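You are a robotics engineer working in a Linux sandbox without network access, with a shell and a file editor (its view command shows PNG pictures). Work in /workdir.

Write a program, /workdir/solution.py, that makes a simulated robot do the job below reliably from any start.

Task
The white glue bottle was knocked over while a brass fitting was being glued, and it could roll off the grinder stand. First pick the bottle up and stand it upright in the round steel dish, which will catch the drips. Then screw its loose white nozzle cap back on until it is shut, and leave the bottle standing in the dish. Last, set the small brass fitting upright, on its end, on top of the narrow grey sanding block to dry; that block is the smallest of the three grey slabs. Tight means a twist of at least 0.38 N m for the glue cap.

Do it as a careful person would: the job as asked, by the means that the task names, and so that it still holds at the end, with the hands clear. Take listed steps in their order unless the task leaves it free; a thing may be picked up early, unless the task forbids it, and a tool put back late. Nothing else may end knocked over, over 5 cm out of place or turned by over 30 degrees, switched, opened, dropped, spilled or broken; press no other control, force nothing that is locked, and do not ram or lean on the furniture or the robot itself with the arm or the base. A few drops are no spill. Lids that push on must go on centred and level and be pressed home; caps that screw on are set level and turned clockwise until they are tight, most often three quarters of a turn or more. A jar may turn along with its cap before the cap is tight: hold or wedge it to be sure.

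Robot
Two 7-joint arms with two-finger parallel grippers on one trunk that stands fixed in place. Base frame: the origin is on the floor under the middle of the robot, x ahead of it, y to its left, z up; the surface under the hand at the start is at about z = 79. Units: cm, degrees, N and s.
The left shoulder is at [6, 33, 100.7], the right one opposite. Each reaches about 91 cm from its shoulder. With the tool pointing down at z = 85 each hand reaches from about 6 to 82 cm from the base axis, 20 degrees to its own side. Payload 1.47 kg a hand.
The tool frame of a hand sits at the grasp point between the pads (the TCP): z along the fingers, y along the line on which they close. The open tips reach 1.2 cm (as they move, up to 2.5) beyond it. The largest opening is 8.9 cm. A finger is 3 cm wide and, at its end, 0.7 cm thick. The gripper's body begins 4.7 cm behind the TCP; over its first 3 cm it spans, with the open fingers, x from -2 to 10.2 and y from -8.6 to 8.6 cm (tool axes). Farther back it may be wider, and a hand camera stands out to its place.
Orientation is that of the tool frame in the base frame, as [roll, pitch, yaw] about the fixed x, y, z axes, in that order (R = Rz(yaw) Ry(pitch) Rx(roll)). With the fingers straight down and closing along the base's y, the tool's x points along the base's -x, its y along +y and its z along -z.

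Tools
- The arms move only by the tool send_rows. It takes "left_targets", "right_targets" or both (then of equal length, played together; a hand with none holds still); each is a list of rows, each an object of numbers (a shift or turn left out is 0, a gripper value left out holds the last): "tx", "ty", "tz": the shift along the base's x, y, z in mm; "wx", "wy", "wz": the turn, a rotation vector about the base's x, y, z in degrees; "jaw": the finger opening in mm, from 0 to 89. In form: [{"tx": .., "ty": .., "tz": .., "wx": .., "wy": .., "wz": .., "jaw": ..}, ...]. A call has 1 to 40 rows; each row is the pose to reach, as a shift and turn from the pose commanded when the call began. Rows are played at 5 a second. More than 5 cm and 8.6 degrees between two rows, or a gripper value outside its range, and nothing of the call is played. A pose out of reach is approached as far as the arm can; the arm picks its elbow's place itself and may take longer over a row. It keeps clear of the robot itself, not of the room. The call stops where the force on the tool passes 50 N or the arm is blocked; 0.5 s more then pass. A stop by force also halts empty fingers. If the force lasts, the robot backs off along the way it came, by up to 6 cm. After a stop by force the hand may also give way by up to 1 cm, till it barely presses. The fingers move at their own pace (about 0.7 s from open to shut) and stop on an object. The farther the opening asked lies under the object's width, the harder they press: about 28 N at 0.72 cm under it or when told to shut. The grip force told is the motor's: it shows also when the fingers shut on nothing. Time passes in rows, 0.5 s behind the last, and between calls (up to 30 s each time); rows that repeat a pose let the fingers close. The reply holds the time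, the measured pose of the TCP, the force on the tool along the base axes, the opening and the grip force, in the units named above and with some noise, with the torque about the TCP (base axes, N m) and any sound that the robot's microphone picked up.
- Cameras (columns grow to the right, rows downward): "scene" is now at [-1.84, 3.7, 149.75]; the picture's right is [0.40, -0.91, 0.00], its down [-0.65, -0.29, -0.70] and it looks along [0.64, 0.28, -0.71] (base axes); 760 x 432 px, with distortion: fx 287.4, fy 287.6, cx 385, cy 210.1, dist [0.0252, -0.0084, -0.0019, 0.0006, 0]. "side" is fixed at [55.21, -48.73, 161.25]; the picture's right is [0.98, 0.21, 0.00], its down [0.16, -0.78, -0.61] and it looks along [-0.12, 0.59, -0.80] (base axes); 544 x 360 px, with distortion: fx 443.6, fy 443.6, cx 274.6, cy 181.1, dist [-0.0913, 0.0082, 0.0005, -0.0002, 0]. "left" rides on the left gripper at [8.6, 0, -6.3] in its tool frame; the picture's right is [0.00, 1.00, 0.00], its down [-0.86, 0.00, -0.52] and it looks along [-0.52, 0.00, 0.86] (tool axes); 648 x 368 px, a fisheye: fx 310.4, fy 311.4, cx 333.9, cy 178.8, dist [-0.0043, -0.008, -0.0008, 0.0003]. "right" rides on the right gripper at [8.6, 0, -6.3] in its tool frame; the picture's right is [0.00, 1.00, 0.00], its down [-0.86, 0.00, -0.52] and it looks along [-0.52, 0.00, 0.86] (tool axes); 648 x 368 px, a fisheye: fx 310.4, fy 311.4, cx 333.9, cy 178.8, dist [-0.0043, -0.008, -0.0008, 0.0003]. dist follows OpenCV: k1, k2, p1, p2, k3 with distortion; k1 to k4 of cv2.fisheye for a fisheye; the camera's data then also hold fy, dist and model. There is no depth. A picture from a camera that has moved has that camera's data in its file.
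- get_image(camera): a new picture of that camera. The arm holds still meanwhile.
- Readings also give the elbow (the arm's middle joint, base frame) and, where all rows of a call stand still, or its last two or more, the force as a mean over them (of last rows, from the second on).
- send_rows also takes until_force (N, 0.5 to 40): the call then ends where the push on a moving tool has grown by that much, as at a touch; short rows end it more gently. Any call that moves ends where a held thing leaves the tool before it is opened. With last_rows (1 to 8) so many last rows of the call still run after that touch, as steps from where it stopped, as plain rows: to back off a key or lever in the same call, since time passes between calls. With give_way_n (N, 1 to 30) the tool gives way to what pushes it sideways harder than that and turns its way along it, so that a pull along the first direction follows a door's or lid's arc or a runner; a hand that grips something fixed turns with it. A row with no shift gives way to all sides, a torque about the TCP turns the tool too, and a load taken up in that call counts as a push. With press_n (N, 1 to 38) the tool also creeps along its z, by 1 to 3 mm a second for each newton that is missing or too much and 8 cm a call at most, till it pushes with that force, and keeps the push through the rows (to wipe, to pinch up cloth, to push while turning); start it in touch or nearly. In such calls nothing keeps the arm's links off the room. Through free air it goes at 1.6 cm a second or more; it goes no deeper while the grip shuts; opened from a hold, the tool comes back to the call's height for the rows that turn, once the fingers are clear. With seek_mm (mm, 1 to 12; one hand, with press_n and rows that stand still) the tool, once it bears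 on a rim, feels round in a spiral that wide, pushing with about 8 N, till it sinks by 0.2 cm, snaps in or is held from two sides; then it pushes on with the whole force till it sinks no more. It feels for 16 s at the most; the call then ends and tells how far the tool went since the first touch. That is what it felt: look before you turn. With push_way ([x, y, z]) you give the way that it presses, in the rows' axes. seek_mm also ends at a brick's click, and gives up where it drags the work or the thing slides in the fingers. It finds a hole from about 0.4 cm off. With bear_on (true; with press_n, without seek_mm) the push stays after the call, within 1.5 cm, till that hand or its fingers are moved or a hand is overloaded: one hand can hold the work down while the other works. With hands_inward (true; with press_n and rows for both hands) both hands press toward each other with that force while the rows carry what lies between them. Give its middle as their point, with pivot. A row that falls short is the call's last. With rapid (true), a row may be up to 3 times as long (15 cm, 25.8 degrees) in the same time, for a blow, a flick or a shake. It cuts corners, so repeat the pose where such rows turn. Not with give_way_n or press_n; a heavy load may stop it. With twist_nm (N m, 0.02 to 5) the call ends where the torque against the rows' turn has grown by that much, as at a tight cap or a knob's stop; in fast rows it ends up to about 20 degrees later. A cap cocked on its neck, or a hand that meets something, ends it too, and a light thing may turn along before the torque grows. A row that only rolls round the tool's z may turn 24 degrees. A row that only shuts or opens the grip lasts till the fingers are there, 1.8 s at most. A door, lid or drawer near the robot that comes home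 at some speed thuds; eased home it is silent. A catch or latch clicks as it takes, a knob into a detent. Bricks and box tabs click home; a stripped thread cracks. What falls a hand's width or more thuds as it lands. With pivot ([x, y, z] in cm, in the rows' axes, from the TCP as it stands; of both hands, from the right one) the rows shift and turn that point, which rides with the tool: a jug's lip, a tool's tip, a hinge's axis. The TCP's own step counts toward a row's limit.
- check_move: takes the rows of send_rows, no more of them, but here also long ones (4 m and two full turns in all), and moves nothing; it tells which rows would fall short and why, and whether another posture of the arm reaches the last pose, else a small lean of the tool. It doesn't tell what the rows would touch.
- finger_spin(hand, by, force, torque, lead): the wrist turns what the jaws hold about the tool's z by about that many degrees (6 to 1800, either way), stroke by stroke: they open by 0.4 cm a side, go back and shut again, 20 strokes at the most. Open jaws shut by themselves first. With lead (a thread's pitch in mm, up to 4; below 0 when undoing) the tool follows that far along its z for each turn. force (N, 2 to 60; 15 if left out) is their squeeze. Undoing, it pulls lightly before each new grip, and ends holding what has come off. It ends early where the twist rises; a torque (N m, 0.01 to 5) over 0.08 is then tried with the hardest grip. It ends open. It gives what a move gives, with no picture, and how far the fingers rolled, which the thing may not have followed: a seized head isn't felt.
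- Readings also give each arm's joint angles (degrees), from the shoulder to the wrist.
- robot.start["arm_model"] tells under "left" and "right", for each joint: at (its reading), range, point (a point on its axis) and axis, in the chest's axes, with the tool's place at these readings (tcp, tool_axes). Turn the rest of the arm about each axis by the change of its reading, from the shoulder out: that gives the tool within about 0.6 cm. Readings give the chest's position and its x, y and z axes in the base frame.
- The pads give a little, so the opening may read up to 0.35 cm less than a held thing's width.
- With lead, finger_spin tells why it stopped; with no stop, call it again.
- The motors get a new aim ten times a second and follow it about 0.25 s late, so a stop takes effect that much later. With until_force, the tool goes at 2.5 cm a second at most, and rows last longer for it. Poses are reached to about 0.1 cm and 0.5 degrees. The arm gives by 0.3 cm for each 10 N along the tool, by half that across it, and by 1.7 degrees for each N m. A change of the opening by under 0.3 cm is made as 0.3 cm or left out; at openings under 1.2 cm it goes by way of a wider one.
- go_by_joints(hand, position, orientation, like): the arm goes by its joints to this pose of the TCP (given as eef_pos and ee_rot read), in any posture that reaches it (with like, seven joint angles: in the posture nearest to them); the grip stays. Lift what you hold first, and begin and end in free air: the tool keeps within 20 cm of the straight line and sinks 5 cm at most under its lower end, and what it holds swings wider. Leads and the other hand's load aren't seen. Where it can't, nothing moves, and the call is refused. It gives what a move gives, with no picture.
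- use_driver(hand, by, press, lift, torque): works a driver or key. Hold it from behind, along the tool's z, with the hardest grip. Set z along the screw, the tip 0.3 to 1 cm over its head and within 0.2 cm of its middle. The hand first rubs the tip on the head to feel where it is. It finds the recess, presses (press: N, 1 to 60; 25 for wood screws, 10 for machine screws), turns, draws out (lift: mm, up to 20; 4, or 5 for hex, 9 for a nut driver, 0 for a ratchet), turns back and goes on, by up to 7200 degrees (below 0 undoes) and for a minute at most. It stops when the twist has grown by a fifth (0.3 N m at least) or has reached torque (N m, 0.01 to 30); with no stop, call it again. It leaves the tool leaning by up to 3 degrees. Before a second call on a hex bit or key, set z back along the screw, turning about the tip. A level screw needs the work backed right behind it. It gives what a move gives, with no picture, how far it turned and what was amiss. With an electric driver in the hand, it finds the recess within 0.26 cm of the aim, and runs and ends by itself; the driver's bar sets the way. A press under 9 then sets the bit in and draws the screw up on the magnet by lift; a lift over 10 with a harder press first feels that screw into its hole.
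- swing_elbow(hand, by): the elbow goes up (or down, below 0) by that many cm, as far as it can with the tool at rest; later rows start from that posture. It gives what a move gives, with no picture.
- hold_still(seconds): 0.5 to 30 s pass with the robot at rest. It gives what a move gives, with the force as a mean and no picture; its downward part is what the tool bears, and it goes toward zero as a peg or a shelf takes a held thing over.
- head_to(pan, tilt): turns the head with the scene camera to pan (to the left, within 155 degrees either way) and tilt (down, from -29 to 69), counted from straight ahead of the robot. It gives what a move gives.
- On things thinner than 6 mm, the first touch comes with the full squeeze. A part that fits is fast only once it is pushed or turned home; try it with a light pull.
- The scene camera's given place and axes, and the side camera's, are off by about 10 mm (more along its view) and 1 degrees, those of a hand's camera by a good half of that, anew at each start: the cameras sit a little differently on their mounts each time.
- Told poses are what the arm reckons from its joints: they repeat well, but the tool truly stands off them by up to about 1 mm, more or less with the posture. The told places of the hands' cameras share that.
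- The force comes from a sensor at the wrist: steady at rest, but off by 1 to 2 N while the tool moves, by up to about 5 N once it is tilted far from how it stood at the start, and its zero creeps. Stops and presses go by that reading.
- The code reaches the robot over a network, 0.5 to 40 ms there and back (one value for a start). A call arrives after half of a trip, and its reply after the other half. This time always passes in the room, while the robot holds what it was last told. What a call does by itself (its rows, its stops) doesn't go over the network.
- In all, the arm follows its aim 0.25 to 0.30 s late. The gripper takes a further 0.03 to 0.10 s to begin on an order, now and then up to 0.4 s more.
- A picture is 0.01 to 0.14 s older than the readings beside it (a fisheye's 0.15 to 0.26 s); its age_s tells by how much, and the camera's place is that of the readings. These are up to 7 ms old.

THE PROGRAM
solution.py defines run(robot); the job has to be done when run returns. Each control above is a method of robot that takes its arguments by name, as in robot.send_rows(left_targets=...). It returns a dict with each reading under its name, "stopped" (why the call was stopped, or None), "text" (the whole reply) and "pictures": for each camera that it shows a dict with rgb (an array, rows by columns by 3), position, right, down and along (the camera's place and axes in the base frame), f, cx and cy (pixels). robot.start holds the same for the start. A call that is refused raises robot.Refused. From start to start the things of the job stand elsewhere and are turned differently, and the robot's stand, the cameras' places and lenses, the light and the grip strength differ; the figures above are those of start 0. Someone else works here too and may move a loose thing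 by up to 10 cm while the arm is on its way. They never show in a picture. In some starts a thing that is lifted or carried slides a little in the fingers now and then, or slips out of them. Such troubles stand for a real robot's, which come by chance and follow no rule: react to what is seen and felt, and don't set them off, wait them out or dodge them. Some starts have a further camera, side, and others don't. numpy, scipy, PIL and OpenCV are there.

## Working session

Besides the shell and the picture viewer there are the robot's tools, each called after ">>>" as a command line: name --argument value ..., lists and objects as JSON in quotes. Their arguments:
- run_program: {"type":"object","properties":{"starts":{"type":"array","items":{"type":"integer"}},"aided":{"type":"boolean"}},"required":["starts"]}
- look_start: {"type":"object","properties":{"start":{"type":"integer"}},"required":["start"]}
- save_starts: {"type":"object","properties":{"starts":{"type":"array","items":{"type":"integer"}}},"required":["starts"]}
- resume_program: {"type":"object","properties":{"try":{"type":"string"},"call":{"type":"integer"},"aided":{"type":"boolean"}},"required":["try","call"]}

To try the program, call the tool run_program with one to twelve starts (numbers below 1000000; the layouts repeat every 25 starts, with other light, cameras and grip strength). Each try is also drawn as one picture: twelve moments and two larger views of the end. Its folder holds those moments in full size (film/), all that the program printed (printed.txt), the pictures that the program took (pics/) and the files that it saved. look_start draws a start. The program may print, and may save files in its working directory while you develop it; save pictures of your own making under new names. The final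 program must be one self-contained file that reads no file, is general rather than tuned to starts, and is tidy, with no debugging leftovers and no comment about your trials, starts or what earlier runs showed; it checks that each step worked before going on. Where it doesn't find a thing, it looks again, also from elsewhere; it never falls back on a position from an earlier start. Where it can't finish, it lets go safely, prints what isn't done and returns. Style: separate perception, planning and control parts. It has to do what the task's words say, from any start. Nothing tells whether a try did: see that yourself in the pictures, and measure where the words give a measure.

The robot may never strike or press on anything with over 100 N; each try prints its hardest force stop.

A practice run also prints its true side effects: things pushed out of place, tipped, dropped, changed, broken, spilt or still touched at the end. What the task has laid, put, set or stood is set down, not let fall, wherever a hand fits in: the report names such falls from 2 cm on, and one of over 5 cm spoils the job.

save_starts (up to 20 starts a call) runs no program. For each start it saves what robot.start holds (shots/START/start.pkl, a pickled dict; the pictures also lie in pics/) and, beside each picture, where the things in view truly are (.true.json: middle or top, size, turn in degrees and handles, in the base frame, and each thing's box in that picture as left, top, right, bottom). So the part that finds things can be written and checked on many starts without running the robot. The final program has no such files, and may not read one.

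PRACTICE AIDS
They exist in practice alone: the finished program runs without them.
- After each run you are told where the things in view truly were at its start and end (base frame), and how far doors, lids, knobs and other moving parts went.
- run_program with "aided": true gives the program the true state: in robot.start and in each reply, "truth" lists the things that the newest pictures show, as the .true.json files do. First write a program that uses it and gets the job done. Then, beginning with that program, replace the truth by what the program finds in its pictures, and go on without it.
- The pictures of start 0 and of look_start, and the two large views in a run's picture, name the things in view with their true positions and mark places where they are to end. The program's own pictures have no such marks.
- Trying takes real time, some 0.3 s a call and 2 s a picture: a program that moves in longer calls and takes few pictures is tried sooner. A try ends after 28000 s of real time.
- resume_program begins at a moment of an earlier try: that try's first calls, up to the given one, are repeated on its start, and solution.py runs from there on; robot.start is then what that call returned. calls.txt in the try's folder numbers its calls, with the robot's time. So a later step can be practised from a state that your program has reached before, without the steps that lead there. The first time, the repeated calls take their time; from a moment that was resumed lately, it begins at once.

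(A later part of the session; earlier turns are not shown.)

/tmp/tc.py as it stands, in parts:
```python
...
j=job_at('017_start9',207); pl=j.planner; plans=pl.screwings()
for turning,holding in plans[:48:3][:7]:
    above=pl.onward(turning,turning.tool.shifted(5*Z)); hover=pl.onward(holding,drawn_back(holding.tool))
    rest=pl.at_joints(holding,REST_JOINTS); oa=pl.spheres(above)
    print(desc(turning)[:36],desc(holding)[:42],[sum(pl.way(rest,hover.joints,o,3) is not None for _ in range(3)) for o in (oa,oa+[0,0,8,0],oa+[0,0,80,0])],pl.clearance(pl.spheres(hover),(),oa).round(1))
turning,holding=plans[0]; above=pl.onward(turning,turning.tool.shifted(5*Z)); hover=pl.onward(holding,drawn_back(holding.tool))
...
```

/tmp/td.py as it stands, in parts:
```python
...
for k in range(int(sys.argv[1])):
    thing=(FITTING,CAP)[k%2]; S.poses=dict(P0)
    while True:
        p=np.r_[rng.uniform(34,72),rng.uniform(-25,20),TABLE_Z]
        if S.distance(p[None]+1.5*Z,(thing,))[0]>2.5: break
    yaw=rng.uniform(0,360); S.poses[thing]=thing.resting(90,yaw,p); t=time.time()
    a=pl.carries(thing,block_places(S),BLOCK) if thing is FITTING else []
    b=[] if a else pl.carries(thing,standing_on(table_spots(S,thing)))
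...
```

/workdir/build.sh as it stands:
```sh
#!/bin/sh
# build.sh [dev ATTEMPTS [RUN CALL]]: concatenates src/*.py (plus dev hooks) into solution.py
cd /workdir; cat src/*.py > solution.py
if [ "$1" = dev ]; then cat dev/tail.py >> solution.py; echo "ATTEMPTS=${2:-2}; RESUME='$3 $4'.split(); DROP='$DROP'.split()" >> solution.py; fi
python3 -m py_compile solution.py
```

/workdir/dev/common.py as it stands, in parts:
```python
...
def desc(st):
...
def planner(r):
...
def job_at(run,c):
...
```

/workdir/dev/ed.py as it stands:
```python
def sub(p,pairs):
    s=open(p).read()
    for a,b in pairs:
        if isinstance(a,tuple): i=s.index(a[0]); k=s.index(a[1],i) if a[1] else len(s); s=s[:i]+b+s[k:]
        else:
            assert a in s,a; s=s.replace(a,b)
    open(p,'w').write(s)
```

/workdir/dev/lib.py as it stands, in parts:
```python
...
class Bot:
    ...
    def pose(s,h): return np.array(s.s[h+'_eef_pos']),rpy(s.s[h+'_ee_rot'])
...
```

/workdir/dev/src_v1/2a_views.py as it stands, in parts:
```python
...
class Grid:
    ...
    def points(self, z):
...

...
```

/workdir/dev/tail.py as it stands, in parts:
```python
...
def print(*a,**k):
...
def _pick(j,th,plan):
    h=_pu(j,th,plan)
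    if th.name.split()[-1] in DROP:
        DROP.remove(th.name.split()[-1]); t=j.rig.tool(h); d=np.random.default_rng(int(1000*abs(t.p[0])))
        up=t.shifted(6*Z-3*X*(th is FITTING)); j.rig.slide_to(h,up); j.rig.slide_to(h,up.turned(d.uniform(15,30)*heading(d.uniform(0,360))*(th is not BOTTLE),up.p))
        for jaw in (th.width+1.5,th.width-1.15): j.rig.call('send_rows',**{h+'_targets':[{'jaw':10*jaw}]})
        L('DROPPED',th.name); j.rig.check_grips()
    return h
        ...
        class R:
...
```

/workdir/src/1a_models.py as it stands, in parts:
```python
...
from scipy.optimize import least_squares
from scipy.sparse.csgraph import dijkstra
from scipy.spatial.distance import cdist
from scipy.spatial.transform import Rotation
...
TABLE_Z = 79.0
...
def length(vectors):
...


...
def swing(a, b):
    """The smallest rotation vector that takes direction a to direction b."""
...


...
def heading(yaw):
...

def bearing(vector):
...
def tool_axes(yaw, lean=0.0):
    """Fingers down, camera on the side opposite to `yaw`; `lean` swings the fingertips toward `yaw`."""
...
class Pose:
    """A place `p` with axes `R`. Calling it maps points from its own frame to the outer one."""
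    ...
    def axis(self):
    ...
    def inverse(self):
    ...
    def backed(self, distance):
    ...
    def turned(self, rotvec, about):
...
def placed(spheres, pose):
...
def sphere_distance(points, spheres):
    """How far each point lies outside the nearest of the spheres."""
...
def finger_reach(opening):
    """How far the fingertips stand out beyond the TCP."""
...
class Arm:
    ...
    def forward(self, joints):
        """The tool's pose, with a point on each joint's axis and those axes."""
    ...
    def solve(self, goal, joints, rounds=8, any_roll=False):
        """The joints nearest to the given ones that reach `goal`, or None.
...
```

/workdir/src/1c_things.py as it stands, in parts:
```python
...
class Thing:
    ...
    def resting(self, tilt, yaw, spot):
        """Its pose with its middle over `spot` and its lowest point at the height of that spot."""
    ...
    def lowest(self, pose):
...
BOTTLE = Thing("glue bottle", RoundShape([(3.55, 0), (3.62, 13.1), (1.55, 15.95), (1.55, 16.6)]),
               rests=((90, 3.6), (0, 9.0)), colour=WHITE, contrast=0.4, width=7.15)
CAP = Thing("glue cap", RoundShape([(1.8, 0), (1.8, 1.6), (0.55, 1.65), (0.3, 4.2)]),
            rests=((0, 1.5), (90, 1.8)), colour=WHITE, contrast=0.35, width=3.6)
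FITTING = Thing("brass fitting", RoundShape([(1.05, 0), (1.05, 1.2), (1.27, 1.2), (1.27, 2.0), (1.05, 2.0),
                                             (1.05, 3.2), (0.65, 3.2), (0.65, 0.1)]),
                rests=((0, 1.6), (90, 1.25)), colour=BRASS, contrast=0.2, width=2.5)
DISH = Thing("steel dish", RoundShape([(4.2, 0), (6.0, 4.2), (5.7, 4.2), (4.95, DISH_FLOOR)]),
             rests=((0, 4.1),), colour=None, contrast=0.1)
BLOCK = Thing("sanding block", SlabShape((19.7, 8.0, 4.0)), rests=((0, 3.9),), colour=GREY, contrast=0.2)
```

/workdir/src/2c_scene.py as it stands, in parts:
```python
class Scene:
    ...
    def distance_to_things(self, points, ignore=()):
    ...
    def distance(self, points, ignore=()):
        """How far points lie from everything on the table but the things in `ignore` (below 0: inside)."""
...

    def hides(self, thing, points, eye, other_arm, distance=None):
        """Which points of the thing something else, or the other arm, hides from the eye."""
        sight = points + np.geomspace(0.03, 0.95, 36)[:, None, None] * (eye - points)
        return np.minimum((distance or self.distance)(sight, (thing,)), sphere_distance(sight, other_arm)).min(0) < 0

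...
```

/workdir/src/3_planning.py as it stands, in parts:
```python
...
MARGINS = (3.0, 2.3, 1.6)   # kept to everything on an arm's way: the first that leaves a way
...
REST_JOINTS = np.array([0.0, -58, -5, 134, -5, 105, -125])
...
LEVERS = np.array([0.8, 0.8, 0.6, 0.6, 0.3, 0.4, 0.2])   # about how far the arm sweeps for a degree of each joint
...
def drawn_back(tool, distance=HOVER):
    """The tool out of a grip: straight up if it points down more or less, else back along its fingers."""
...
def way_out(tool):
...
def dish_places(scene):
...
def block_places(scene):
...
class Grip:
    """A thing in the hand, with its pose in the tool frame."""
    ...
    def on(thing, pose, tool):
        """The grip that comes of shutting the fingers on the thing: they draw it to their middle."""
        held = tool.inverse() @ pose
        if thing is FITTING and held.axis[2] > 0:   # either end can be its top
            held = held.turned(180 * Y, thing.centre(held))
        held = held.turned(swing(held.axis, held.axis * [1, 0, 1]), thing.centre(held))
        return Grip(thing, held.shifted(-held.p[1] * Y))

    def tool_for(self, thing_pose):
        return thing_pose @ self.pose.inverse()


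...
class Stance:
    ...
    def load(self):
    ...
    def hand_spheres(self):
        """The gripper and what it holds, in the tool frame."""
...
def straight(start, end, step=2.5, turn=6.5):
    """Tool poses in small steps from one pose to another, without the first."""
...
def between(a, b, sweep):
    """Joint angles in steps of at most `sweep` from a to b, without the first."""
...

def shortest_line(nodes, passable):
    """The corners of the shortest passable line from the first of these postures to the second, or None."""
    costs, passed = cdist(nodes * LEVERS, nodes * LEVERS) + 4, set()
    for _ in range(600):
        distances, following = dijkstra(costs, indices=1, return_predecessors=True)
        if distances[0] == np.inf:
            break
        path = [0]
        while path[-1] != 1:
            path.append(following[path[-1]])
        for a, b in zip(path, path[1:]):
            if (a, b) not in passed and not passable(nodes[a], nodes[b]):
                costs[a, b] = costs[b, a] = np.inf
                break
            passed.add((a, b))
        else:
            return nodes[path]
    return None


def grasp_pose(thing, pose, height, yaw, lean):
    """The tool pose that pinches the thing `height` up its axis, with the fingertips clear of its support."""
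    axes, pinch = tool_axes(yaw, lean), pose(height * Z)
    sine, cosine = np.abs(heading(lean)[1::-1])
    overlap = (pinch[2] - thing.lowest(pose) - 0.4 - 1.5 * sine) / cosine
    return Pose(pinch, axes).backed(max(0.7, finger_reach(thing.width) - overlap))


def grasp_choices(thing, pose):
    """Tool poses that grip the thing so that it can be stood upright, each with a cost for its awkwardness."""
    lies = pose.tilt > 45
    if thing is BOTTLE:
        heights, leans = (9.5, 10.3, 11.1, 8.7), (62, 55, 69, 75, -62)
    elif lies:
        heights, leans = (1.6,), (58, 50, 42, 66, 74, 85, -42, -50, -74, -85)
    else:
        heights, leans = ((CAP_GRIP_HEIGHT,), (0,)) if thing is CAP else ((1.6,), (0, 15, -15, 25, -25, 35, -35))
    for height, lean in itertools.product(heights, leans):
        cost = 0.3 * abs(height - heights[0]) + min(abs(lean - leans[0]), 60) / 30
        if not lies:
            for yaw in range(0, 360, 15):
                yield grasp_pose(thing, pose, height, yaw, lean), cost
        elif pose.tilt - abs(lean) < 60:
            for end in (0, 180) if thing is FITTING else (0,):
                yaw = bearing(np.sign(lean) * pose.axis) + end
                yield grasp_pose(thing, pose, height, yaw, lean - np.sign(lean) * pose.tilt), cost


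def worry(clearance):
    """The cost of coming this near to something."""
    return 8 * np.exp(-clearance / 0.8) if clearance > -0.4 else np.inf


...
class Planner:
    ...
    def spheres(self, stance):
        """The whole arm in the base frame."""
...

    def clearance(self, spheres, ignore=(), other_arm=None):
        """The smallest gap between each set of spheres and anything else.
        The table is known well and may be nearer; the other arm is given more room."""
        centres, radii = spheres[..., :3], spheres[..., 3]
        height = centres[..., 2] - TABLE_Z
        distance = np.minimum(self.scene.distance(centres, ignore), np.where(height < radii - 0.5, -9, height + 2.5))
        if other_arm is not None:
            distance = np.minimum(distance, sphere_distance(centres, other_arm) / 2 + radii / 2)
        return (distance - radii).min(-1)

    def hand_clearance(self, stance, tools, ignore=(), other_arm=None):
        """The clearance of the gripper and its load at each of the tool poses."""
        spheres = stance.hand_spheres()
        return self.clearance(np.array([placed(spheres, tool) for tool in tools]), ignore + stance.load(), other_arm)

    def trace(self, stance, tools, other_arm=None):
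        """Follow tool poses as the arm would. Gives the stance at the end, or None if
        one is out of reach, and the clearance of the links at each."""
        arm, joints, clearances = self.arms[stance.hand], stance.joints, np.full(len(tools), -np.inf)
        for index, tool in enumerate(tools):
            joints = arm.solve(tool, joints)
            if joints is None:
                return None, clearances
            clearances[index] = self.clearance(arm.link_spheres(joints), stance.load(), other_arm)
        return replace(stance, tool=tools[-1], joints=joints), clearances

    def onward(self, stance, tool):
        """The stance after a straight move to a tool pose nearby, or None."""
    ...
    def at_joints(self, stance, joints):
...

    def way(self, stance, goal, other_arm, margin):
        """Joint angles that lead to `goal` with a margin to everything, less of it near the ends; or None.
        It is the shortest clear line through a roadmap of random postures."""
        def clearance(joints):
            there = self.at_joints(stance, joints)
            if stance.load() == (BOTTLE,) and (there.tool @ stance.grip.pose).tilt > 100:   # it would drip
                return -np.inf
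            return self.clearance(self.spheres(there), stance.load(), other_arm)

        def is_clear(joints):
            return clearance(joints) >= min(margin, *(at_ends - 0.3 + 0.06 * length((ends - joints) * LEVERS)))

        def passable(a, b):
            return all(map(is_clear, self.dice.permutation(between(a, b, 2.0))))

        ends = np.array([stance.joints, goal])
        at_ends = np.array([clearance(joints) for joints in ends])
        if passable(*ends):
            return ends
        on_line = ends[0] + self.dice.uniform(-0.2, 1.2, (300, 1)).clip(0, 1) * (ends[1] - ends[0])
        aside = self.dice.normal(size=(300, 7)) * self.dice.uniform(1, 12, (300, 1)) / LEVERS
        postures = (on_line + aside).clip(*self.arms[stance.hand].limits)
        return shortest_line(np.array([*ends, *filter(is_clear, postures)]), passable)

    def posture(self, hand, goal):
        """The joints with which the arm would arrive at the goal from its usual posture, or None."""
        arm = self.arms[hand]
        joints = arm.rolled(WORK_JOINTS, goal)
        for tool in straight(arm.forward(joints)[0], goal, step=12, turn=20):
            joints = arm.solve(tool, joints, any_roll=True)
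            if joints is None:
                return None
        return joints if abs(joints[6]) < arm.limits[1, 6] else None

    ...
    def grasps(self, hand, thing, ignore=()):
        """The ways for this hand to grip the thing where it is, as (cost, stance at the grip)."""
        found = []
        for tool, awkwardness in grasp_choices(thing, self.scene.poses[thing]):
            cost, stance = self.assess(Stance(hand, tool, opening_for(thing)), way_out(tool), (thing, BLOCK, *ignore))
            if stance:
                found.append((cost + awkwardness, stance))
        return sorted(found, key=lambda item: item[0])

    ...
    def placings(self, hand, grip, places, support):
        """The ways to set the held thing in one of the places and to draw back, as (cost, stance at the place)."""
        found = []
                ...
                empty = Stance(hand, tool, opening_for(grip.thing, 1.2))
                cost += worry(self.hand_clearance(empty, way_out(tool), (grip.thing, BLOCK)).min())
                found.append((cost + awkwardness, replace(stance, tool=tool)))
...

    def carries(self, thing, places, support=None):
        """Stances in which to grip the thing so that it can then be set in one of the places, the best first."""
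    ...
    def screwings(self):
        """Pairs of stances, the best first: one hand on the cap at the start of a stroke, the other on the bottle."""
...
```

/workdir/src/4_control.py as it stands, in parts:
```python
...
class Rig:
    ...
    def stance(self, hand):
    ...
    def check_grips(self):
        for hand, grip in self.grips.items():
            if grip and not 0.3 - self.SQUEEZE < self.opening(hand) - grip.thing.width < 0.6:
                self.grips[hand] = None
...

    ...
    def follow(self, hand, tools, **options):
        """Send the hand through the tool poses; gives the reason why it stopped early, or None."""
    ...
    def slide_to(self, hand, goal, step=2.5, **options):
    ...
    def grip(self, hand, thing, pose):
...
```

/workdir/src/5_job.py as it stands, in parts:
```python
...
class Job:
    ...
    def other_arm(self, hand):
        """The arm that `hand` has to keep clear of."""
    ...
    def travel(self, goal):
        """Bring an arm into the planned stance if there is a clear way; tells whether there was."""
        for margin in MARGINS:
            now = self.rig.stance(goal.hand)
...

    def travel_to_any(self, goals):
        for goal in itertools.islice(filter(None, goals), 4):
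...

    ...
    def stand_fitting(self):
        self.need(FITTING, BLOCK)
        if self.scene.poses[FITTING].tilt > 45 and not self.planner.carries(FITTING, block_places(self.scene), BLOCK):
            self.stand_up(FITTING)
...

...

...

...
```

View /tmp/a.png

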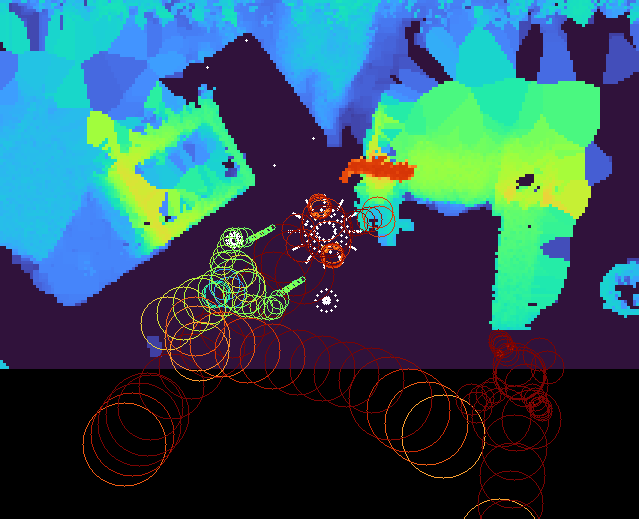

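```bash
cd /workdir && cat > /tmp/e.py <<'E'
exec(open('dev/ed.py').read())
sub('src/3_planning.py',[
(('def grasp_pose(','def grasp_choices('),'''def grasp_pose(thing, pose, height, yaw, lean):
    """The tool pose that pinches the thing `height` up its axis, as deep in the fingers as its support allows.
    Leaning fingers take a small thing over their lower corner, where they reach deepest."""
    axes, pinch = tool_axes(yaw, lean), pose(height * Z)
    sine, cosine = np.abs(heading(lean)[1::-1])
    aside = 0 if thing is BOTTLE else min(0.5, 0.85 * sine)
    room = pinch[2] - thing.lowest(pose) - (0.4 if thing is CAP and not lean else 0.15)
    overlap = (room - (1.5 - aside) * sine) / cosine
    return Pose(pinch + np.sign(lean) * aside * axes[:, 0], axes).backed(max(0.7, finger_reach(thing.width) - overlap))


'''),
('if clearance > -0.4 else np.inf','if clearance > 0.1 else np.inf'),
('''    def way(self, stance''','''    def in_the_open(self, stance, other_arm):
        """If the arm is in a tight spot, the clearest stance a short straight move away; else the stance itself."""
        def clearance(each):
            return self.clearance(self.spheres(each), stance.load(), other_arm)

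        best, least = stance, clearance(stance) - 0.2
        for direction in (Z, -stance.tool.axis, -X):
            there = stance
            for _ in range(6):
                there = self.onward(there, there.tool.shifted(2 * direction)) if clearance(best) < MARGINS[0] else None
                if not there or clearance(there) < least:
                    break
                if clearance(there) > clearance(best) + 0.3:
                    best = there
        return best

    def way(self, stance'''),
(('''        on_line = ends[0] +''','''    def posture('''),'''        arm = self.arms[stance.hand]
        on_line = ends[0] + self.dice.uniform(-0.2, 1.2, (200, 1)).clip(0, 1) * (ends[1] - ends[0])
        aside = self.dice.normal(size=(200, 7)) * self.dice.uniform(1, 12, (200, 1)) / LEVERS
        shifted = [arm.solve(arm.forward(joints)[0].shifted(shift), joints)
                   for joints in ends for shift in self.dice.normal(size=(80, 3)) * self.dice.uniform(3, 18, (80, 1))]
        postures = [*(on_line + aside).clip(*arm.limits), *(joints for joints in shifted if joints is not None)]
        return shortest_line(np.array([*ends, *filter(is_clear, postures)]), passable)

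'''),
('''        return self.clearance(np.array([placed(spheres, tool) for tool in tools]), ignore + stance.load(), other_arm)
''','''        return self.clearance(np.array([placed(spheres, tool) for tool in tools]), ignore + stance.load(), other_arm)
'''),
])
sub('src/5_job.py',[
(('''        for margin in MARGINS:''','''    def travel_to_any'''),'''        hand, other_arm = goal.hand, self.other_arm(goal.hand)
        for margin in MARGINS:
            now = self.rig.stance(hand)
            there = replace(now, tool=goal.tool, joints=goal.joints)
            start, end = (self.planner.in_the_open(stance, other_arm) for stance in (now, there))
            corners = self.planner.way(start, end.joints, other_arm, margin)
            if corners is None:
                continue
            hops = [self.planner.at_joints(now, joints)
                    for a, b in zip(corners, corners[1:]) for joints in between(a, b, 25.0)]
            if start is not now:
                self.rig.slide_to(hand, start.tool, step=1.5)
            if all(map(self.rig.take_posture, hops[:-1] + [end])):
                if end is not there:
                    self.rig.slide_to(hand, goal.tool, step=1.5)
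                return True
        return False

'''),
])
E
python3 /tmp/e.py; sed -i '/^turning,holding=plans/,$d' /tmp/tc.py; sed -i 's/for o in (oa,oa+\[0,0,8,0\],oa+\[0,0,80,0\])/for o in (oa,)/;s/range(3))/range(5))/;s/^for turning,holding in plans/t=time.time()\nfor turning,holding in plans/' /tmp/tc.py; echo 'print((time.time()-t)/35)' >> /tmp/tc.py; python3 /tmp/tc.py; python3 - <<'E'
exec(open('/workdir/dev/common.py').read())
for th in (FITTING,CAP):
  for tilt in (0,90):
    P=th.resting(tilt,0,np.array([40,0,79.]))
    for tool,c in grasp_choices(th,P):
        if abs(tool.R[1,1])>0.999 and (tilt or tool.R[1,1]>0):
            g=Grip.on(th,P,tool); tip=finger_reach(th.width); corners=np.array([[1.5,0,tip],[-1.5,0,tip]])
            if tilt and th is FITTING and tool.R[0,2]>0: continue
            print(th.name[-4:],tilt,f'lean {180-g.pose.tilt:.0f} pinch x {g.pose(1.6*Z)[0]:.2f} depth {tip-g.pose(1.6*Z)[2]:.2f} table gap {tool(corners)[:,2].min()-79:.2f} standing gap {g.pose.inverse()(corners)[:,2].min():.2f}')
E
```

```text
l p[46.5 -4.4 99.9] yaw105 lean-0 q[ r p[46.2 -3.9 89.5] yaw-60 lean62 q[ 41  3 [0] 2.7
l p[46.5 -4.4 99.9] yaw90 lean-0 q[  r p[46.2 -3.9 89.5] yaw-60 lean62 q[ 41  3 [0] 2.7
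l p[46.5 -4.4 99.9] yaw60 lean-0 q[  r p[46.  -3.9 89.5] yaw-45 lean62 q[ 36  2 [0] 4.0
l p[46.5 -4.4 99.9] yaw90 lean-0 q[  r p[45.9 -4.1 89.5] yaw-30 lean62 q[ 27  1 [4] 4.5
l p[46.5 -4.4 99.9] yaw-75 lean-0 q[ r p[45.9 -4.1 89.5] yaw-30 lean62 q[ 27  1 [1] 4.0
l p[46.5 -4.4 99.9] yaw45 lean-0 q[  r p[46.  -3.9 89.5] yaw-45 lean62 q[ 36  2 [0] 4.0
l p[46.5 -4.4 99.9] yaw105 lean-0 q[ r p[46.2 -3.9 90.3] yaw-60 lean62 q[ 41  3 [1] 2.5
4.200254126957485
ting 0 lean 0 pinch x 0.00 depth 1.45 table gap 0.15 standing gap 0.15
ting 0 lean 15 pinch x -0.22 depth 1.16 table gap 0.04 standing gap 0.04
ting 0 lean 15 pinch x 0.22 depth 1.16 table gap 0.04 standing gap 0.04
ting 0 lean 25 pinch x -0.36 depth 1.07 table gap -0.15 standing gap -0.15
ting 0 lean 25 pinch x 0.36 depth 1.07 table gap -0.15 standing gap -0.15
ting 0 lean 35 pinch x -0.49 depth 1.06 table gap -0.41 standing gap -0.41
ting 0 lean 35 pinch x 0.49 depth 1.06 table gap -0.41 standing gap -0.41
ting 90 lean 58 pinch x 0.45 depth 0.66 table gap -0.33 standing gap 0.36
ting 90 lean 50 pinch x 0.50 depth 0.62 table gap -0.49 standing gap 0.43
ting 90 lean 42 pinch x 0.50 depth 0.56 table gap -0.59 standing gap 0.51
ting 90 lean 66 pinch x 0.35 depth 0.71 table gap -0.13 standing gap 0.26
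ting 90 lean 74 pinch x 0.23 depth 0.80 table gap 0.02 standing gap 0.16
ting 90 lean 85 pinch x 0.07 depth 1.00 table gap 0.14 standing gap 0.09
ting 90 lean 42 pinch x -0.50 depth 0.56 table gap -0.59 standing gap 0.51
ting 90 lean 50 pinch x -0.50 depth 0.62 table gap -0.49 standing gap 0.43
ting 90 lean 74 pinch x -0.23 depth 0.80 table gap 0.02 standing gap 0.16
ting 90 lean 85 pinch x -0.07 depth 1.00 table gap 0.14 standing gap 0.09
 cap 0 lean 0 pinch x 0.00 depth 1.20 table gap 0.40 standing gap 0.40
 cap 90 lean 58 pinch x 0.45 depth 1.29 table gap -0.33 standing gap 0.03
 cap 90 lean 50 pinch x 0.50 depth 1.31 table gap -0.49 standing gap -0.01
 cap 90 lean 42 pinch x 0.50 depth 1.36 table gap -0.59 standing gap -0.08
 cap 90 lean 66 pinch x 0.35 depth 1.29 table gap -0.13 standing gap 0.02
 cap 90 lean 74 pinch x 0.23 depth 1.35 table gap 0.02 standing gap 0.01
 cap 90 lean 85 pinch x 0.07 depth 1.53 table gap 0.14 standing gap 0.05
 cap 90 lean 42 pinch x -0.50 depth 1.36 table gap -0.59 standing gap -0.08
 cap 90 lean 50 pinch x -0.50 depth 1.31 table gap -0.49 standing gap -0.01
 cap 90 lean 74 pinch x -0.23 depth 1.35 table gap 0.02 standing gap 0.01
 cap 90 lean 85 pinch x -0.07 depth 1.53 table gap 0.14 standing gap 0.05
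```

```bash
cd /workdir && cp src/3_planning.py /tmp/3_prm.py && cat > /tmp/e.py <<'E'
exec(open('dev/ed.py').read())
sub('src/3_planning.py',[
('''    aside = 0 if thing is BOTTLE else min(0.5, 0.85 * sine)
''','''    aside = min(0.5, 0.85 * sine) if thing is FITTING else 0
'''),
('Leaning fingers take a small thing over','Leaning fingers take the fitting over'),
('Pose(pinch + np.sign(lean)','Pose(pinch - np.sign(lean)'),
(('def shortest_line(','def grasp_pose('),'''def join(ends, targets, is_clear):
    """A clear line of postures between the ends, or None: a tree grows from each end,
    by turns toward one of the targets and toward the other tree."""
    def grow(tree, target, most):
        branch = tree[length((np.array([each[-1] for each in tree]) - target) * LEVERS).argmin()]
        steps = list(itertools.takewhile(is_clear, between(branch[-1], target, 2.0)[:most]))
        tree += [branch + steps[:count] for count in range(len(steps), 0, -3)]
        return branch + steps

    trees = [[[end]] for end in ends]
    for turn, target in enumerate(targets):
        own = grow(trees[turn % 2], target, 6)
        other = grow(trees[1 - turn % 2], own[-1], 60)
        if np.allclose(own[-1], other[-1]):
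            return (own + other[-2::-1])[::-1 if turn % 2 else 1]
    return None


def shortened(line, passable):
    """The corners that are left of a line of postures when it takes every short cut."""
    corners, at = [line[0]], 0
    while at < len(line) - 1:
        at = next((to for to in range(len(line) - 1, at + 1, -2) if passable(line[at], line[to])), at + 1)
        corners.append(line[at])
    return corners


'''),
('''
        It is the shortest clear line through a roadmap of random postures."""''','"""'),
(('''        arm = self.arms[stance.hand]
        on_line''','''    def posture('''),'''        on_line = ends[0] + self.dice.uniform(-0.2, 1.2, (600, 1)).clip(0, 1) * (ends[1] - ends[0])
        aside = self.dice.normal(size=(600, 7)) * np.linspace(4, 18, 600)[:, None] / LEVERS
        line = join(ends, (on_line + aside).clip(*self.arms[stance.hand].limits), is_clear)
        if line is None:
            return None
        corners = shortened(line, passable)[::-1]
        line = [corners[0], *(joints for a, b in zip(corners, corners[1:]) for joints in between(a, b, 2.0))]
        return shortened(line, passable)[::-1]

'''),
])
sub('src/1a_models.py',[('from scipy.sparse.csgraph import dijkstra\n','')])
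E
python3 /tmp/e.py; cat > /tmp/tc.py <<'E'
exec(open('/workdir/dev/common.py').read())
j=job_at('017_start9',207); pl=j.planner; plans=pl.screwings()
for turning,holding in plans[:48:3][:5]:
    above=pl.onward(turning,turning.tool.shifted(5*Z)); hover=pl.onward(holding,drawn_back(holding.tool))
    rest=pl.at_joints(holding,REST_JOINTS); oa=pl.spheres(above); hover=pl.in_the_open(hover,oa); t=time.time()
    W=[pl.way(rest,hover.joints,oa,3) for _ in range(5)]
    print(desc(holding)[:42],[w is not None and (len(w),round(length(np.diff(w,axis=0)*LEVERS).sum())) for w in W],round(length((rest.joints-hover.joints)*LEVERS)),f'{(time.time()-t)/5:.1f}s')
E
python3 /tmp/tc.py
```

```text
r p[46.2 -3.9 89.5] yaw-60 lean62 q[ 41  3 [False, (5, 108), (5, 108), (5, 109), (6, 110)] 96 2.5s
r p[46.2 -3.9 89.5] yaw-60 lean62 q[ 41  3 [(6, 109), False, False, (5, 109), (5, 110)] 96 2.5s
r p[46.  -3.9 89.5] yaw-45 lean62 q[ 36  2 [(5, 100), (4, 102), (5, 91), (6, 104), (6, 106)] 84 2.2s
r p[45.9 -4.1 89.5] yaw-30 lean62 q[ 27  1 [(5, 94), (5, 82), (5, 87), (5, 80), (5, 80)] 73 1.1s
r p[45.9 -4.1 89.5] yaw-30 lean62 q[ 27  1 [(5, 82), (5, 79), (5, 87), (4, 81), (4, 82)] 73 1.2s
```

```bash
cd /workdir && cat > /tmp/e.py <<'E'
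exec(open('dev/ed.py').read())
sub('src/2c_scene.py',[
('''    def hides(self''','''    def distance_to_supports(self, points):
        """How far points lie from the table and the block."""
        others = [thing for thing in self.poses if thing is not BLOCK]
        return np.minimum(points[..., 2] - TABLE_Z, self.distance_to_things(points, others))

    def hides(self'''),
])
sub('src/3_planning.py',[
('(600, 1)).clip','(1000, 1)).clip'),('size=(600, 7)) * np.linspace(4, 18, 600)','size=(1000, 7)) * np.linspace(4, 22, 1000)'),
(('''        held = tool.inverse() @ pose
        if thing is FITTING''','''    def tool_for'''),'''        held = tool.inverse() @ pose
        centre, end_to_end = thing.centre(held), abs(held.axis[1]) > 0.7
        if thing is FITTING and not end_to_end and held.axis[2] > 0:   # either end can be its top
            held = held.turned(180 * Y, centre)
        held = held.turned(swing(held.axis, held.axis * (Y if end_to_end else X + Z)), centre)
        return Grip(thing, held.shifted(-centre[1] * Y))

'''),
('''    """Tool poses that grip the thing so that it can be stood upright, each with a cost for its awkwardness."""''',
 '''    """Tool poses that grip the thing, each with a cost for its awkwardness.
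    The leans are those that the tool will have once the thing is upright."""'''),
('''lean - np.sign(lean) * pose.tilt), cost
''','''lean - np.sign(lean) * pose.tilt), cost
    if lies and thing is FITTING:
        for side, lean in itertools.product((90, -90), (0, 20, -20, 35, -35)):   # by its ends
            yield grasp_pose(thing, pose, heights[0], bearing(pose.axis) + side, lean), 1.0
'''),
(('''    def clearance(self, spheres''','''    def trace('''),'''    def clearance(self, spheres, ignore=(), other_arm=None, grace=0.0):
        """The smallest gap between each set of spheres and anything else. The other arm is given more room;
        the table and the block, which are known well, count as farther by `grace`."""
        centres, radii = spheres[..., :3], spheres[..., 3]
        to_support = self.scene.distance_to_supports(centres) - radii
        gaps = np.minimum(self.scene.distance(centres, (*ignore, BLOCK)) - radii, to_support + grace * (to_support > -0.5))
        if other_arm is not None:
            gaps = np.minimum(gaps, (sphere_distance(centres, other_arm) - radii) / 2)
        return gaps.min(-1)

    def hand_clearance(self, stance, tools, ignore=(), other_arm=None):
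        """The clearance of the gripper and its load at each of the tool poses."""
        spheres = np.array([placed(stance.hand_spheres(), tool) for tool in tools])
        return self.clearance(spheres, ignore + stance.load(), other_arm, grace=2.5)

'''),
('(thing, BLOCK, *ignore)','(thing, *ignore)'),('(grip.thing, BLOCK)','(grip.thing,)'),
])
sub('src/4_control.py',[('grip.thing.width < 0.6:','grip.thing.width < 0.9:')])
s=open('src/5_job.py').read().replace('block_places(self.scene), BLOCK)','block_places(self.scene))');open('src/5_job.py','w').write(s)
E
python3 /tmp/e.py; sed -i 's/block_places(S),BLOCK/block_places(S)/;s/thing=(FITTING,CAP)\[k%2\]/thing=FITTING/;s/p=np.r_\[rng.uniform(34,72),rng.uniform(-25,20),TABLE_Z\]/p=np.r_[rng.normal(50,5),rng.normal(1,5),TABLE_Z]/;s/\[0\]>2.5/[0]>1.7/' /tmp/td.py; python3 /tmp/td.py 30 | cut -c1-90 | grep -E 'relocate|NONE'; cat > /tmp/tp.py <<'E'
exec(open('/workdir/dev/common.py').read())
for r in sorted(glob.glob('runs/01[567]*')):
    r=r[5:]; cs=sorted(int(f[-7:-4]) for f in glob.glob(f'runs/{r}/state*'))
    j=job_at(r,cs[0]); pl=j.planner; S=j.scene
    def cl(s,th): return pl.hand_clearance(s,way_out(s.tool),(th,)).min()
    b=pl.carries(BOTTLE,dish_places(S),DISH); f=pl.carries(FITTING,block_places(S)) 
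    print(r,len(b),b and (desc(b[0]).split(' q')[0][-15:],round(cl(b[0],BOTTLE),1)),len(f),f and (desc(f[0]).split(' q')[0][-15:],round(cl(f[0],FITTING),1)))
E
python3 /tmp/tp.py
```

```text
relocate ting [53.  1.] 145 0 4 5s l p[52.6  0.7 82. ] yaw55 lean35 q[ 36  35  13  
relocate ting [53.  4.] 190 0 0 1s NONE
relocate ting [51.  5.] 347 0 0 1s NONE
relocate ting [51.  7.] 322 0 0 1s NONE
relocate ting [54. -1.] 298 0 4 4s l p[53.9 -1.  82. ] yaw28 lean35 q[ 35  29  11 1
relocate ting [52.  5.] 143 0 0 1s NONE
015_start19 20 ('] yaw-0 lean-21', np.float64(2.1)) 38 (' yaw-75 lean-25', np.float64(0.9))
015_start2 22 ('] yaw-0 lean-15', np.float64(2.9)) 25 (' yaw-75 lean-25', np.float64(0.9))
015_start21 22 ('] yaw-0 lean-21', np.float64(2.1)) 28 (' yaw-75 lean-25', np.float64(0.9))
015_start5 20 ('3] yaw0 lean-21', np.float64(2.0)) 24 (' yaw-75 lean-25', np.float64(0.9))
016_start19 20 ('] yaw-0 lean-21', np.float64(2.0)) 40 (' yaw-75 lean-25', np.float64(0.9))
016_start24 22 ('] yaw-0 lean-21', np.float64(2.2)) 30 (' yaw-75 lean-35', np.float64(1.1))
016_start8 22 ('] yaw-0 lean-21', np.float64(2.1)) 28 (' yaw-75 lean-25', np.float64(0.9))
016_start9 20 ('] yaw-0 lean-15', np.float64(2.7)) 27 (' yaw-75 lean-25', np.float64(0.9))
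017_start1 22 ('] yaw-0 lean-21', np.float64(2.4)) 37 ('] yaw105 lean25', np.float64(1.0))
017_start19 20 ('] yaw-0 lean-21', np.float64(2.0)) 48 (' yaw-75 lean-15', np.float64(0.7))
017_start24 22 ('] yaw-0 lean-21', np.float64(2.1)) 33 (' yaw-75 lean-25', np.float64(1.0))
017_start9 22 ('3] yaw0 lean-21', np.float64(2.0)) 22 ('9] yaw90 lean15', np.float64(0.6))
```

```bash
cd /workdir && cat > /tmp/e.py <<'E'
exec(open('dev/ed.py').read())
sub('dev/tail.py',[
(("        up=t.shifted(6*Z","        for jaw in"),'''        up=t.shifted(2*Z-3*X*(th is FITTING)); j.rig.slide_to(h,up); st=j.rig.stance(h)
        for k in range(200):
            goal=up.turned((d.uniform(55,70)-k/5)*heading(d.uniform(0,360))*(th is not BOTTLE),up.p); tools=straight(up,goal); oa=j.other_arm(h)
            end,cl=j.planner.trace(st,tools,oa)
            if end and min(cl.min(),j.planner.hand_clearance(st,tools,(),oa).min())>2: break
        j.rig.follow(h,tools)
''')])
E
python3 /tmp/e.py; DROP="cap fitting" ./build.sh dev 6
```

```text
(no output)
```

>>> run_program --starts '[9,3,19,4]' --aided true

```text
start 9: the program ran to its end; ended at 703 s after 492 calls; force stops 0; side effects: none; picture: runs/018_start9/film.png
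truly, at the start (base frame, cm): wood glue bottle middle [34.3, 15.1, 82.6], turned -90.0 degrees; steel parts dish middle [46.4, -4.3, 81.1], turned 87.0 degrees; brass fitting middle [45.0, 11.0, 80.6], turned -90.0 degrees; grey sanding block middle [68.1, 6.7, 84.0], turned -145.0 degrees; eye shield middle [57.0, -13.4, 106.1], turned to 0.0 degrees (shut 100.0, open 0.0); grinding wheel middle [59.2, -13.7, 89.7], turned to 0.0 degrees (shut 0.0, open 360.0); tool rest middle [48.6, -13.5, 88.0], slid to 0.0 (shut 0.0, open 2.2); tool rest clamp knob middle [47.7, -17.1, 87.1], turned to 180.0 degrees (shut 0.0, open 180.0); fittings box middle [55.2, 21.6, 89.0], turned -57.0 degrees; concrete paver middle [52.4, 38.7, 81.5], turned -57.0 degrees; grinder switch middle [50.7, -24.5, 82.1], turned to -14.0 degrees (shut -14.0, open 14.0); grey lapping stone middle [58.5, 42.7, 85.5], turned -31.0 degrees; clear fittings pack middle [61.1, 21.1, 86.8], turned -57.0 degrees; orange rag middle [72.4, -5.2, 83.1], its own corners [[63.6, -0.3, 79.5], [62.3, -9.6, 79.2], [83.5, -13.3, 80.3], [82.2, 7.6, 81.0]], 49% lying open; glue cap middle [35.0, -5.0, 81.1], turned -90.0 degrees; wide pine packer middle [68.2, 6.8, 80.5], turned -145.0 degrees
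truly, at the end (base frame, cm): wood glue bottle middle [46.4, -4.4, 88.7], turned 153.0 degrees; steel parts dish middle [46.4, -4.3, 81.1], turned 87.0 degrees; brass fitting middle [45.0, 11.0, 80.6], turned -90.0 degrees; grey sanding block middle [68.1, 6.7, 84.0], turned -145.0 degrees; belt roller middle [32.9, -35.3, 87.9], turned to 0.0 degrees (shut 0.0, open 360.0); quench pot middle [37.0, -55.0, 83.5], turned -90.0 degrees; tool rest clamp knob middle [47.7, -17.1, 87.1], turned to 180.0 degrees (shut 0.0, open 180.0); eye shield middle [57.0, -13.4, 106.1], turned to 0.0 degrees (shut 100.0, open 0.0); tool rest middle [48.6, -13.5, 88.0], slid to 0.0 (shut 0.0, open 2.2); concrete paver middle [52.4, 38.7, 81.5], turned -57.0 degrees; grinder switch middle [50.7, -24.5, 82.1], turned to -14.0 degrees (shut -14.0, open 14.0); fittings box middle [55.2, 21.6, 89.0], turned -57.0 degrees; grey lapping stone middle [58.5, 42.7, 85.5], turned -31.0 degrees; rusty steel wedge middle [46.5, 69.0, 90.7], turned -12.0 degrees
truly, parts that move: eye shield turns from 100 (shut) to 0 (open) degrees: 0 at the start, 0 to 0 on the way, 0 at the end; grinding wheel turns from 0 (shut) to 360 (open) degrees: 0 at the start, 0 to 0 on the way, 0 at the end; tool rest slides from 0 (shut) to 22 (open) mm: 0 at the start, 0 to 0 on the way, 0 at the end; tool rest clamp knob turns from 0 (shut) to 180 (open) degrees: 180 at the start, 180 to 180 on the way, 180 at the end; grinder switch turns from -14 (shut) to 14 (open) degrees: -14 at the start, -14 to -14 on the way, -14 at the end; belt roller turns from 0 (shut) to 360 (open) degrees: 0 at the start, 0 to 0 on the way, 0 at the end
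done: stand the glue bottle in the dish
setback: the glue cap is not in the left hand
setback: the glue cap was not found
setback: the glue cap was not found
setback: the glue cap was not found
setback: the glue cap was not found
setback: the glue cap was not found
not done: screw the cap on; stand the brass fitting on the block

start 3: the program ran to its end; ended at 658 s after 432 calls; force stops 0; side effects: none; picture: runs/018_start3/film.png
truly, at the start (base frame, cm): wood glue bottle middle [34.3, 15.1, 82.6], turned -90.0 degrees; steel parts dish middle [46.8, -6.0, 81.1], turned -14.0 degrees; brass fitting middle [45.0, 11.0, 80.6], turned -90.0 degrees; grey sanding block middle [68.2, 6.6, 84.0], turned -145.0 degrees; eye shield middle [57.0, -13.4, 106.1], turned to 0.0 degrees (shut 100.0, open 0.0); tool rest middle [48.6, -13.5, 88.0], slid to 0.0 (shut 0.0, open 2.2); tool rest clamp knob middle [47.7, -17.1, 87.1], turned to 180.0 degrees (shut 0.0, open 180.0); fittings box middle [55.2, 21.6, 89.0], turned -57.0 degrees; glue cap middle [35.0, -5.0, 81.1], turned -90.0 degrees; grinding wheel middle [59.2, -13.7, 89.7], turned to 0.0 degrees (shut 0.0, open 360.0); clear fittings pack middle [61.1, 21.1, 86.8], turned -57.0 degrees; grinder switch middle [50.7, -24.5, 82.1], turned to -14.0 degrees (shut -14.0, open 14.0); belt roller middle [32.9, -35.3, 87.9], turned to 0.0 degrees (shut 0.0, open 360.0); concrete paver middle [52.4, 38.7, 81.5], turned -57.0 degrees; grey lapping stone middle [58.5, 42.7, 85.5], turned -31.0 degrees; wide pine packer middle [68.2, 6.8, 80.5], turned -145.0 degrees
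truly, at the end (base frame, cm): wood glue bottle middle [47.2, -5.4, 88.7], turned 129.0 degrees; steel parts dish middle [46.8, -6.0, 81.1], turned -14.0 degrees; brass fitting middle [67.7, 6.3, 87.6], turned 165.0 degrees; grey sanding block middle [68.2, 6.6, 84.0], turned -145.0 degrees; belt roller middle [32.9, -35.3, 87.9], turned to 0.0 degrees (shut 0.0, open 360.0); quench pot middle [37.0, -55.0, 83.5], turned -90.0 degrees; tool rest clamp knob middle [47.7, -17.1, 87.1], turned to 180.0 degrees (shut 0.0, open 180.0); eye shield middle [57.0, -13.4, 106.1], turned to 0.0 degrees (shut 100.0, open 0.0); glue cap middle [47.2, -5.4, 99.2], turned 85.0 degrees; tool rest middle [48.6, -13.5, 88.0], slid to 0.0 (shut 0.0, open 2.2); concrete paver middle [52.4, 38.7, 81.5], turned -57.0 degrees; grinder switch middle [50.7, -24.5, 82.1], turned to -14.0 degrees (shut -14.0, open 14.0); fittings box middle [55.2, 21.6, 89.0], turned -57.0 degrees
truly, parts that move: eye shield turns from 100 (shut) to 0 (open) degrees: 0 at the start, 0 to 0 on the way, 0 at the end; tool rest slides from 0 (shut) to 22 (open) mm: 0 at the start, 0 to 0 on the way, 0 at the end; tool rest clamp knob turns from 0 (shut) to 180 (open) degrees: 180 at the start, 180 to 180 on the way, 180 at the end; grinding wheel turns from 0 (shut) to 360 (open) degrees: 0 at the start, 0 to 0 on the way, 0 at the end; grinder switch turns from -14 (shut) to 14 (open) degrees: -14 at the start, -14 to -14 on the way, -14 at the end; belt roller turns from 0 (shut) to 360 (open) degrees: 0 at the start, 0 to 0 on the way, 0 at the end
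done: stand the glue bottle in the dish
setback: the glue cap is not in the left hand
cap tightened to 0.51 N m
done: screw the cap on
setback: the brass fitting is not in the left hand
done: stand the brass fitting on the block

start 19: the program ran to its end; ended at 687 s after 486 calls; force stops 0; side effects: none; picture: runs/018_start19/film.png
truly, at the start (base frame, cm): wood glue bottle middle [39.3, 5.1, 82.6], turned -90.0 degrees; steel parts dish middle [39.5, -28.7, 81.1], turned 72.0 degrees; brass fitting middle [50.0, 1.0, 80.6], turned -90.0 degrees; grey sanding block middle [73.1, -3.4, 84.0], turned -145.0 degrees; eye shield middle [62.0, -23.4, 106.1], turned to 0.0 degrees (shut 100.0, open 0.0); tool rest middle [53.6, -23.5, 88.0], slid to 0.0 (shut 0.0, open 2.2); tool rest clamp knob middle [52.7, -27.1, 87.1], turned to 180.0 degrees (shut 0.0, open 180.0); fittings box middle [60.2, 11.6, 89.0], turned -57.0 degrees; belt roller middle [37.9, -45.3, 87.9], turned to 0.0 degrees (shut 0.0, open 360.0); grinding wheel middle [64.2, -23.7, 89.7], turned to 0.0 degrees (shut 0.0, open 360.0); glue cap middle [40.0, -15.0, 81.1], turned -90.0 degrees; grinder switch middle [55.7, -34.5, 82.1], turned to -14.0 degrees (shut -14.0, open 14.0); clear fittings pack middle [66.1, 11.1, 86.8], turned -57.0 degrees; concrete paver middle [57.4, 28.7, 81.5], turned -57.0 degrees; grey lapping stone middle [63.5, 32.7, 85.5], turned -31.0 degrees; wide pine packer middle [73.2, -3.2, 80.5], turned -145.0 degrees
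truly, at the end (base frame, cm): wood glue bottle middle [39.5, -28.7, 88.7], turned 129.0 degrees; steel parts dish middle [39.5, -28.7, 81.1], turned 72.0 degrees; brass fitting middle [50.0, 1.0, 80.6], turned -90.0 degrees; grey sanding block middle [73.1, -3.4, 84.0], turned -145.0 degrees; belt roller middle [37.9, -45.3, 87.9], turned to 0.0 degrees (shut 0.0, open 360.0); glue cap middle [38.3, -19.9, 80.3], turned 67.0 degrees; tool rest clamp knob middle [52.7, -27.1, 87.1], turned to 180.0 degrees (shut 0.0, open 180.0); tool rest middle [53.6, -23.5, 88.0], slid to 0.0 (shut 0.0, open 2.2); rusty steel wedge middle [51.5, 59.0, 90.7], turned -12.0 degrees; eye shield middle [62.0, -23.4, 106.1], turned to 0.0 degrees (shut 100.0, open 0.0); grinder switch middle [55.7, -34.5, 82.1], turned to -14.0 degrees (shut -14.0, open 14.0); quench pot middle [42.0, -65.0, 83.5], turned -90.0 degrees
truly, parts that move: eye shield turns from 100 (shut) to 0 (open) degrees: 0 at the start, 0 to 0 on the way, 0 at the end; tool rest slides from 0 (shut) to 22 (open) mm: 0 at the start, 0 to 0 on the way, 0 at the end; tool rest clamp knob turns from 0 (shut) to 180 (open) degrees: 180 at the start, 180 to 180 on the way, 180 at the end; belt roller turns from 0 (shut) to 360 (open) degrees: 0 at the start, 0 to 0 on the way, 0 at the end; grinding wheel turns from 0 (shut) to 360 (open) degrees: 0 at the start, 0 to 0 on the way, 0 at the end; grinder switch turns from -14 (shut) to 14 (open) degrees: -14 at the start, -14 to -14 on the way, -14 at the end
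done: stand the glue bottle in the dish
setback: the glue cap is not in the right hand
setback: there is no clear way to a grip
setback: the glue cap was not found
setback: the glue cap was not found
setback: the glue cap was not found
setback: the glue cap was not found
not done: screw the cap on; stand the brass fitting on the block

start 4: the program ran to its end; ended at 722 s after 495 calls; force stops 0; side effects: none; picture: runs/018_start4/film.png
truly, at the start (base frame, cm): wood glue bottle middle [44.3, 15.1, 82.6], turned -90.0 degrees; steel parts dish middle [55.4, -4.6, 81.1], turned -76.0 degrees; brass fitting middle [55.0, 11.0, 80.6], turned -90.0 degrees; grey sanding block middle [78.1, 6.7, 84.0], turned -145.0 degrees; eye shield middle [67.0, -13.4, 106.1], turned to 0.0 degrees (shut 100.0, open 0.0); tool rest middle [58.6, -13.5, 88.0], slid to 0.0 (shut 0.0, open 2.2); glue cap middle [45.0, -5.0, 81.1], turned -90.0 degrees; tool rest clamp knob middle [57.7, -17.1, 87.1], turned to 180.0 degrees (shut 0.0, open 180.0); fittings box middle [65.2, 21.6, 89.0], turned -57.0 degrees; belt roller middle [42.9, -35.3, 87.9], turned to 0.0 degrees (shut 0.0, open 360.0); grinding wheel middle [69.2, -13.7, 89.7], turned to 0.0 degrees (shut 0.0, open 360.0); concrete paver middle [62.4, 38.7, 81.5], turned -57.0 degrees; grinder switch middle [60.7, -24.5, 82.1], turned to -14.0 degrees (shut -14.0, open 14.0); clear fittings pack middle [71.1, 21.1, 86.8], turned -57.0 degrees; grey lapping stone middle [68.5, 42.7, 85.5], turned -31.0 degrees
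truly, at the end (base frame, cm): wood glue bottle middle [54.9, -4.5, 88.7], turned 141.0 degrees; steel parts dish middle [55.4, -4.6, 81.1], turned -76.0 degrees; brass fitting middle [55.0, 11.0, 80.6], turned -90.0 degrees; grey sanding block middle [78.1, 6.7, 84.0], turned -145.0 degrees; belt roller middle [42.9, -35.3, 87.9], turned to 0.0 degrees (shut 0.0, open 360.0); quench pot middle [47.0, -55.0, 83.5], turned -90.0 degrees
truly, parts that move: eye shield turns from 100 (shut) to 0 (open) degrees: 0 at the start, 0 to 0 on the way, 0 at the end; tool rest slides from 0 (shut) to 22 (open) mm: 0 at the start, 0 to 0 on the way, 0 at the end; tool rest clamp knob turns from 0 (shut) to 180 (open) degrees: 180 at the start, 180 to 180 on the way, 180 at the end; belt roller turns from 0 (shut) to 360 (open) degrees: 0 at the start, 0 to 0 on the way, 0 at the end; grinding wheel turns from 0 (shut) to 360 (open) degrees: 0 at the start, 0 to 0 on the way, 0 at the end; grinder switch turns from -14 (shut) to 14 (open) degrees: -14 at the start, -14 to -14 on the way, -14 at the end
done: stand the glue bottle in the dish
setback: the glue cap is not in the left hand
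setback: there is no clear way to a grip
setback: there is no clear way to a grip
setback: there is no clear way to a grip
setback: there is no clear way to a grip
setback: there is no clear way to a grip
not done: screw the cap on; stand the brass fitting on the block
```

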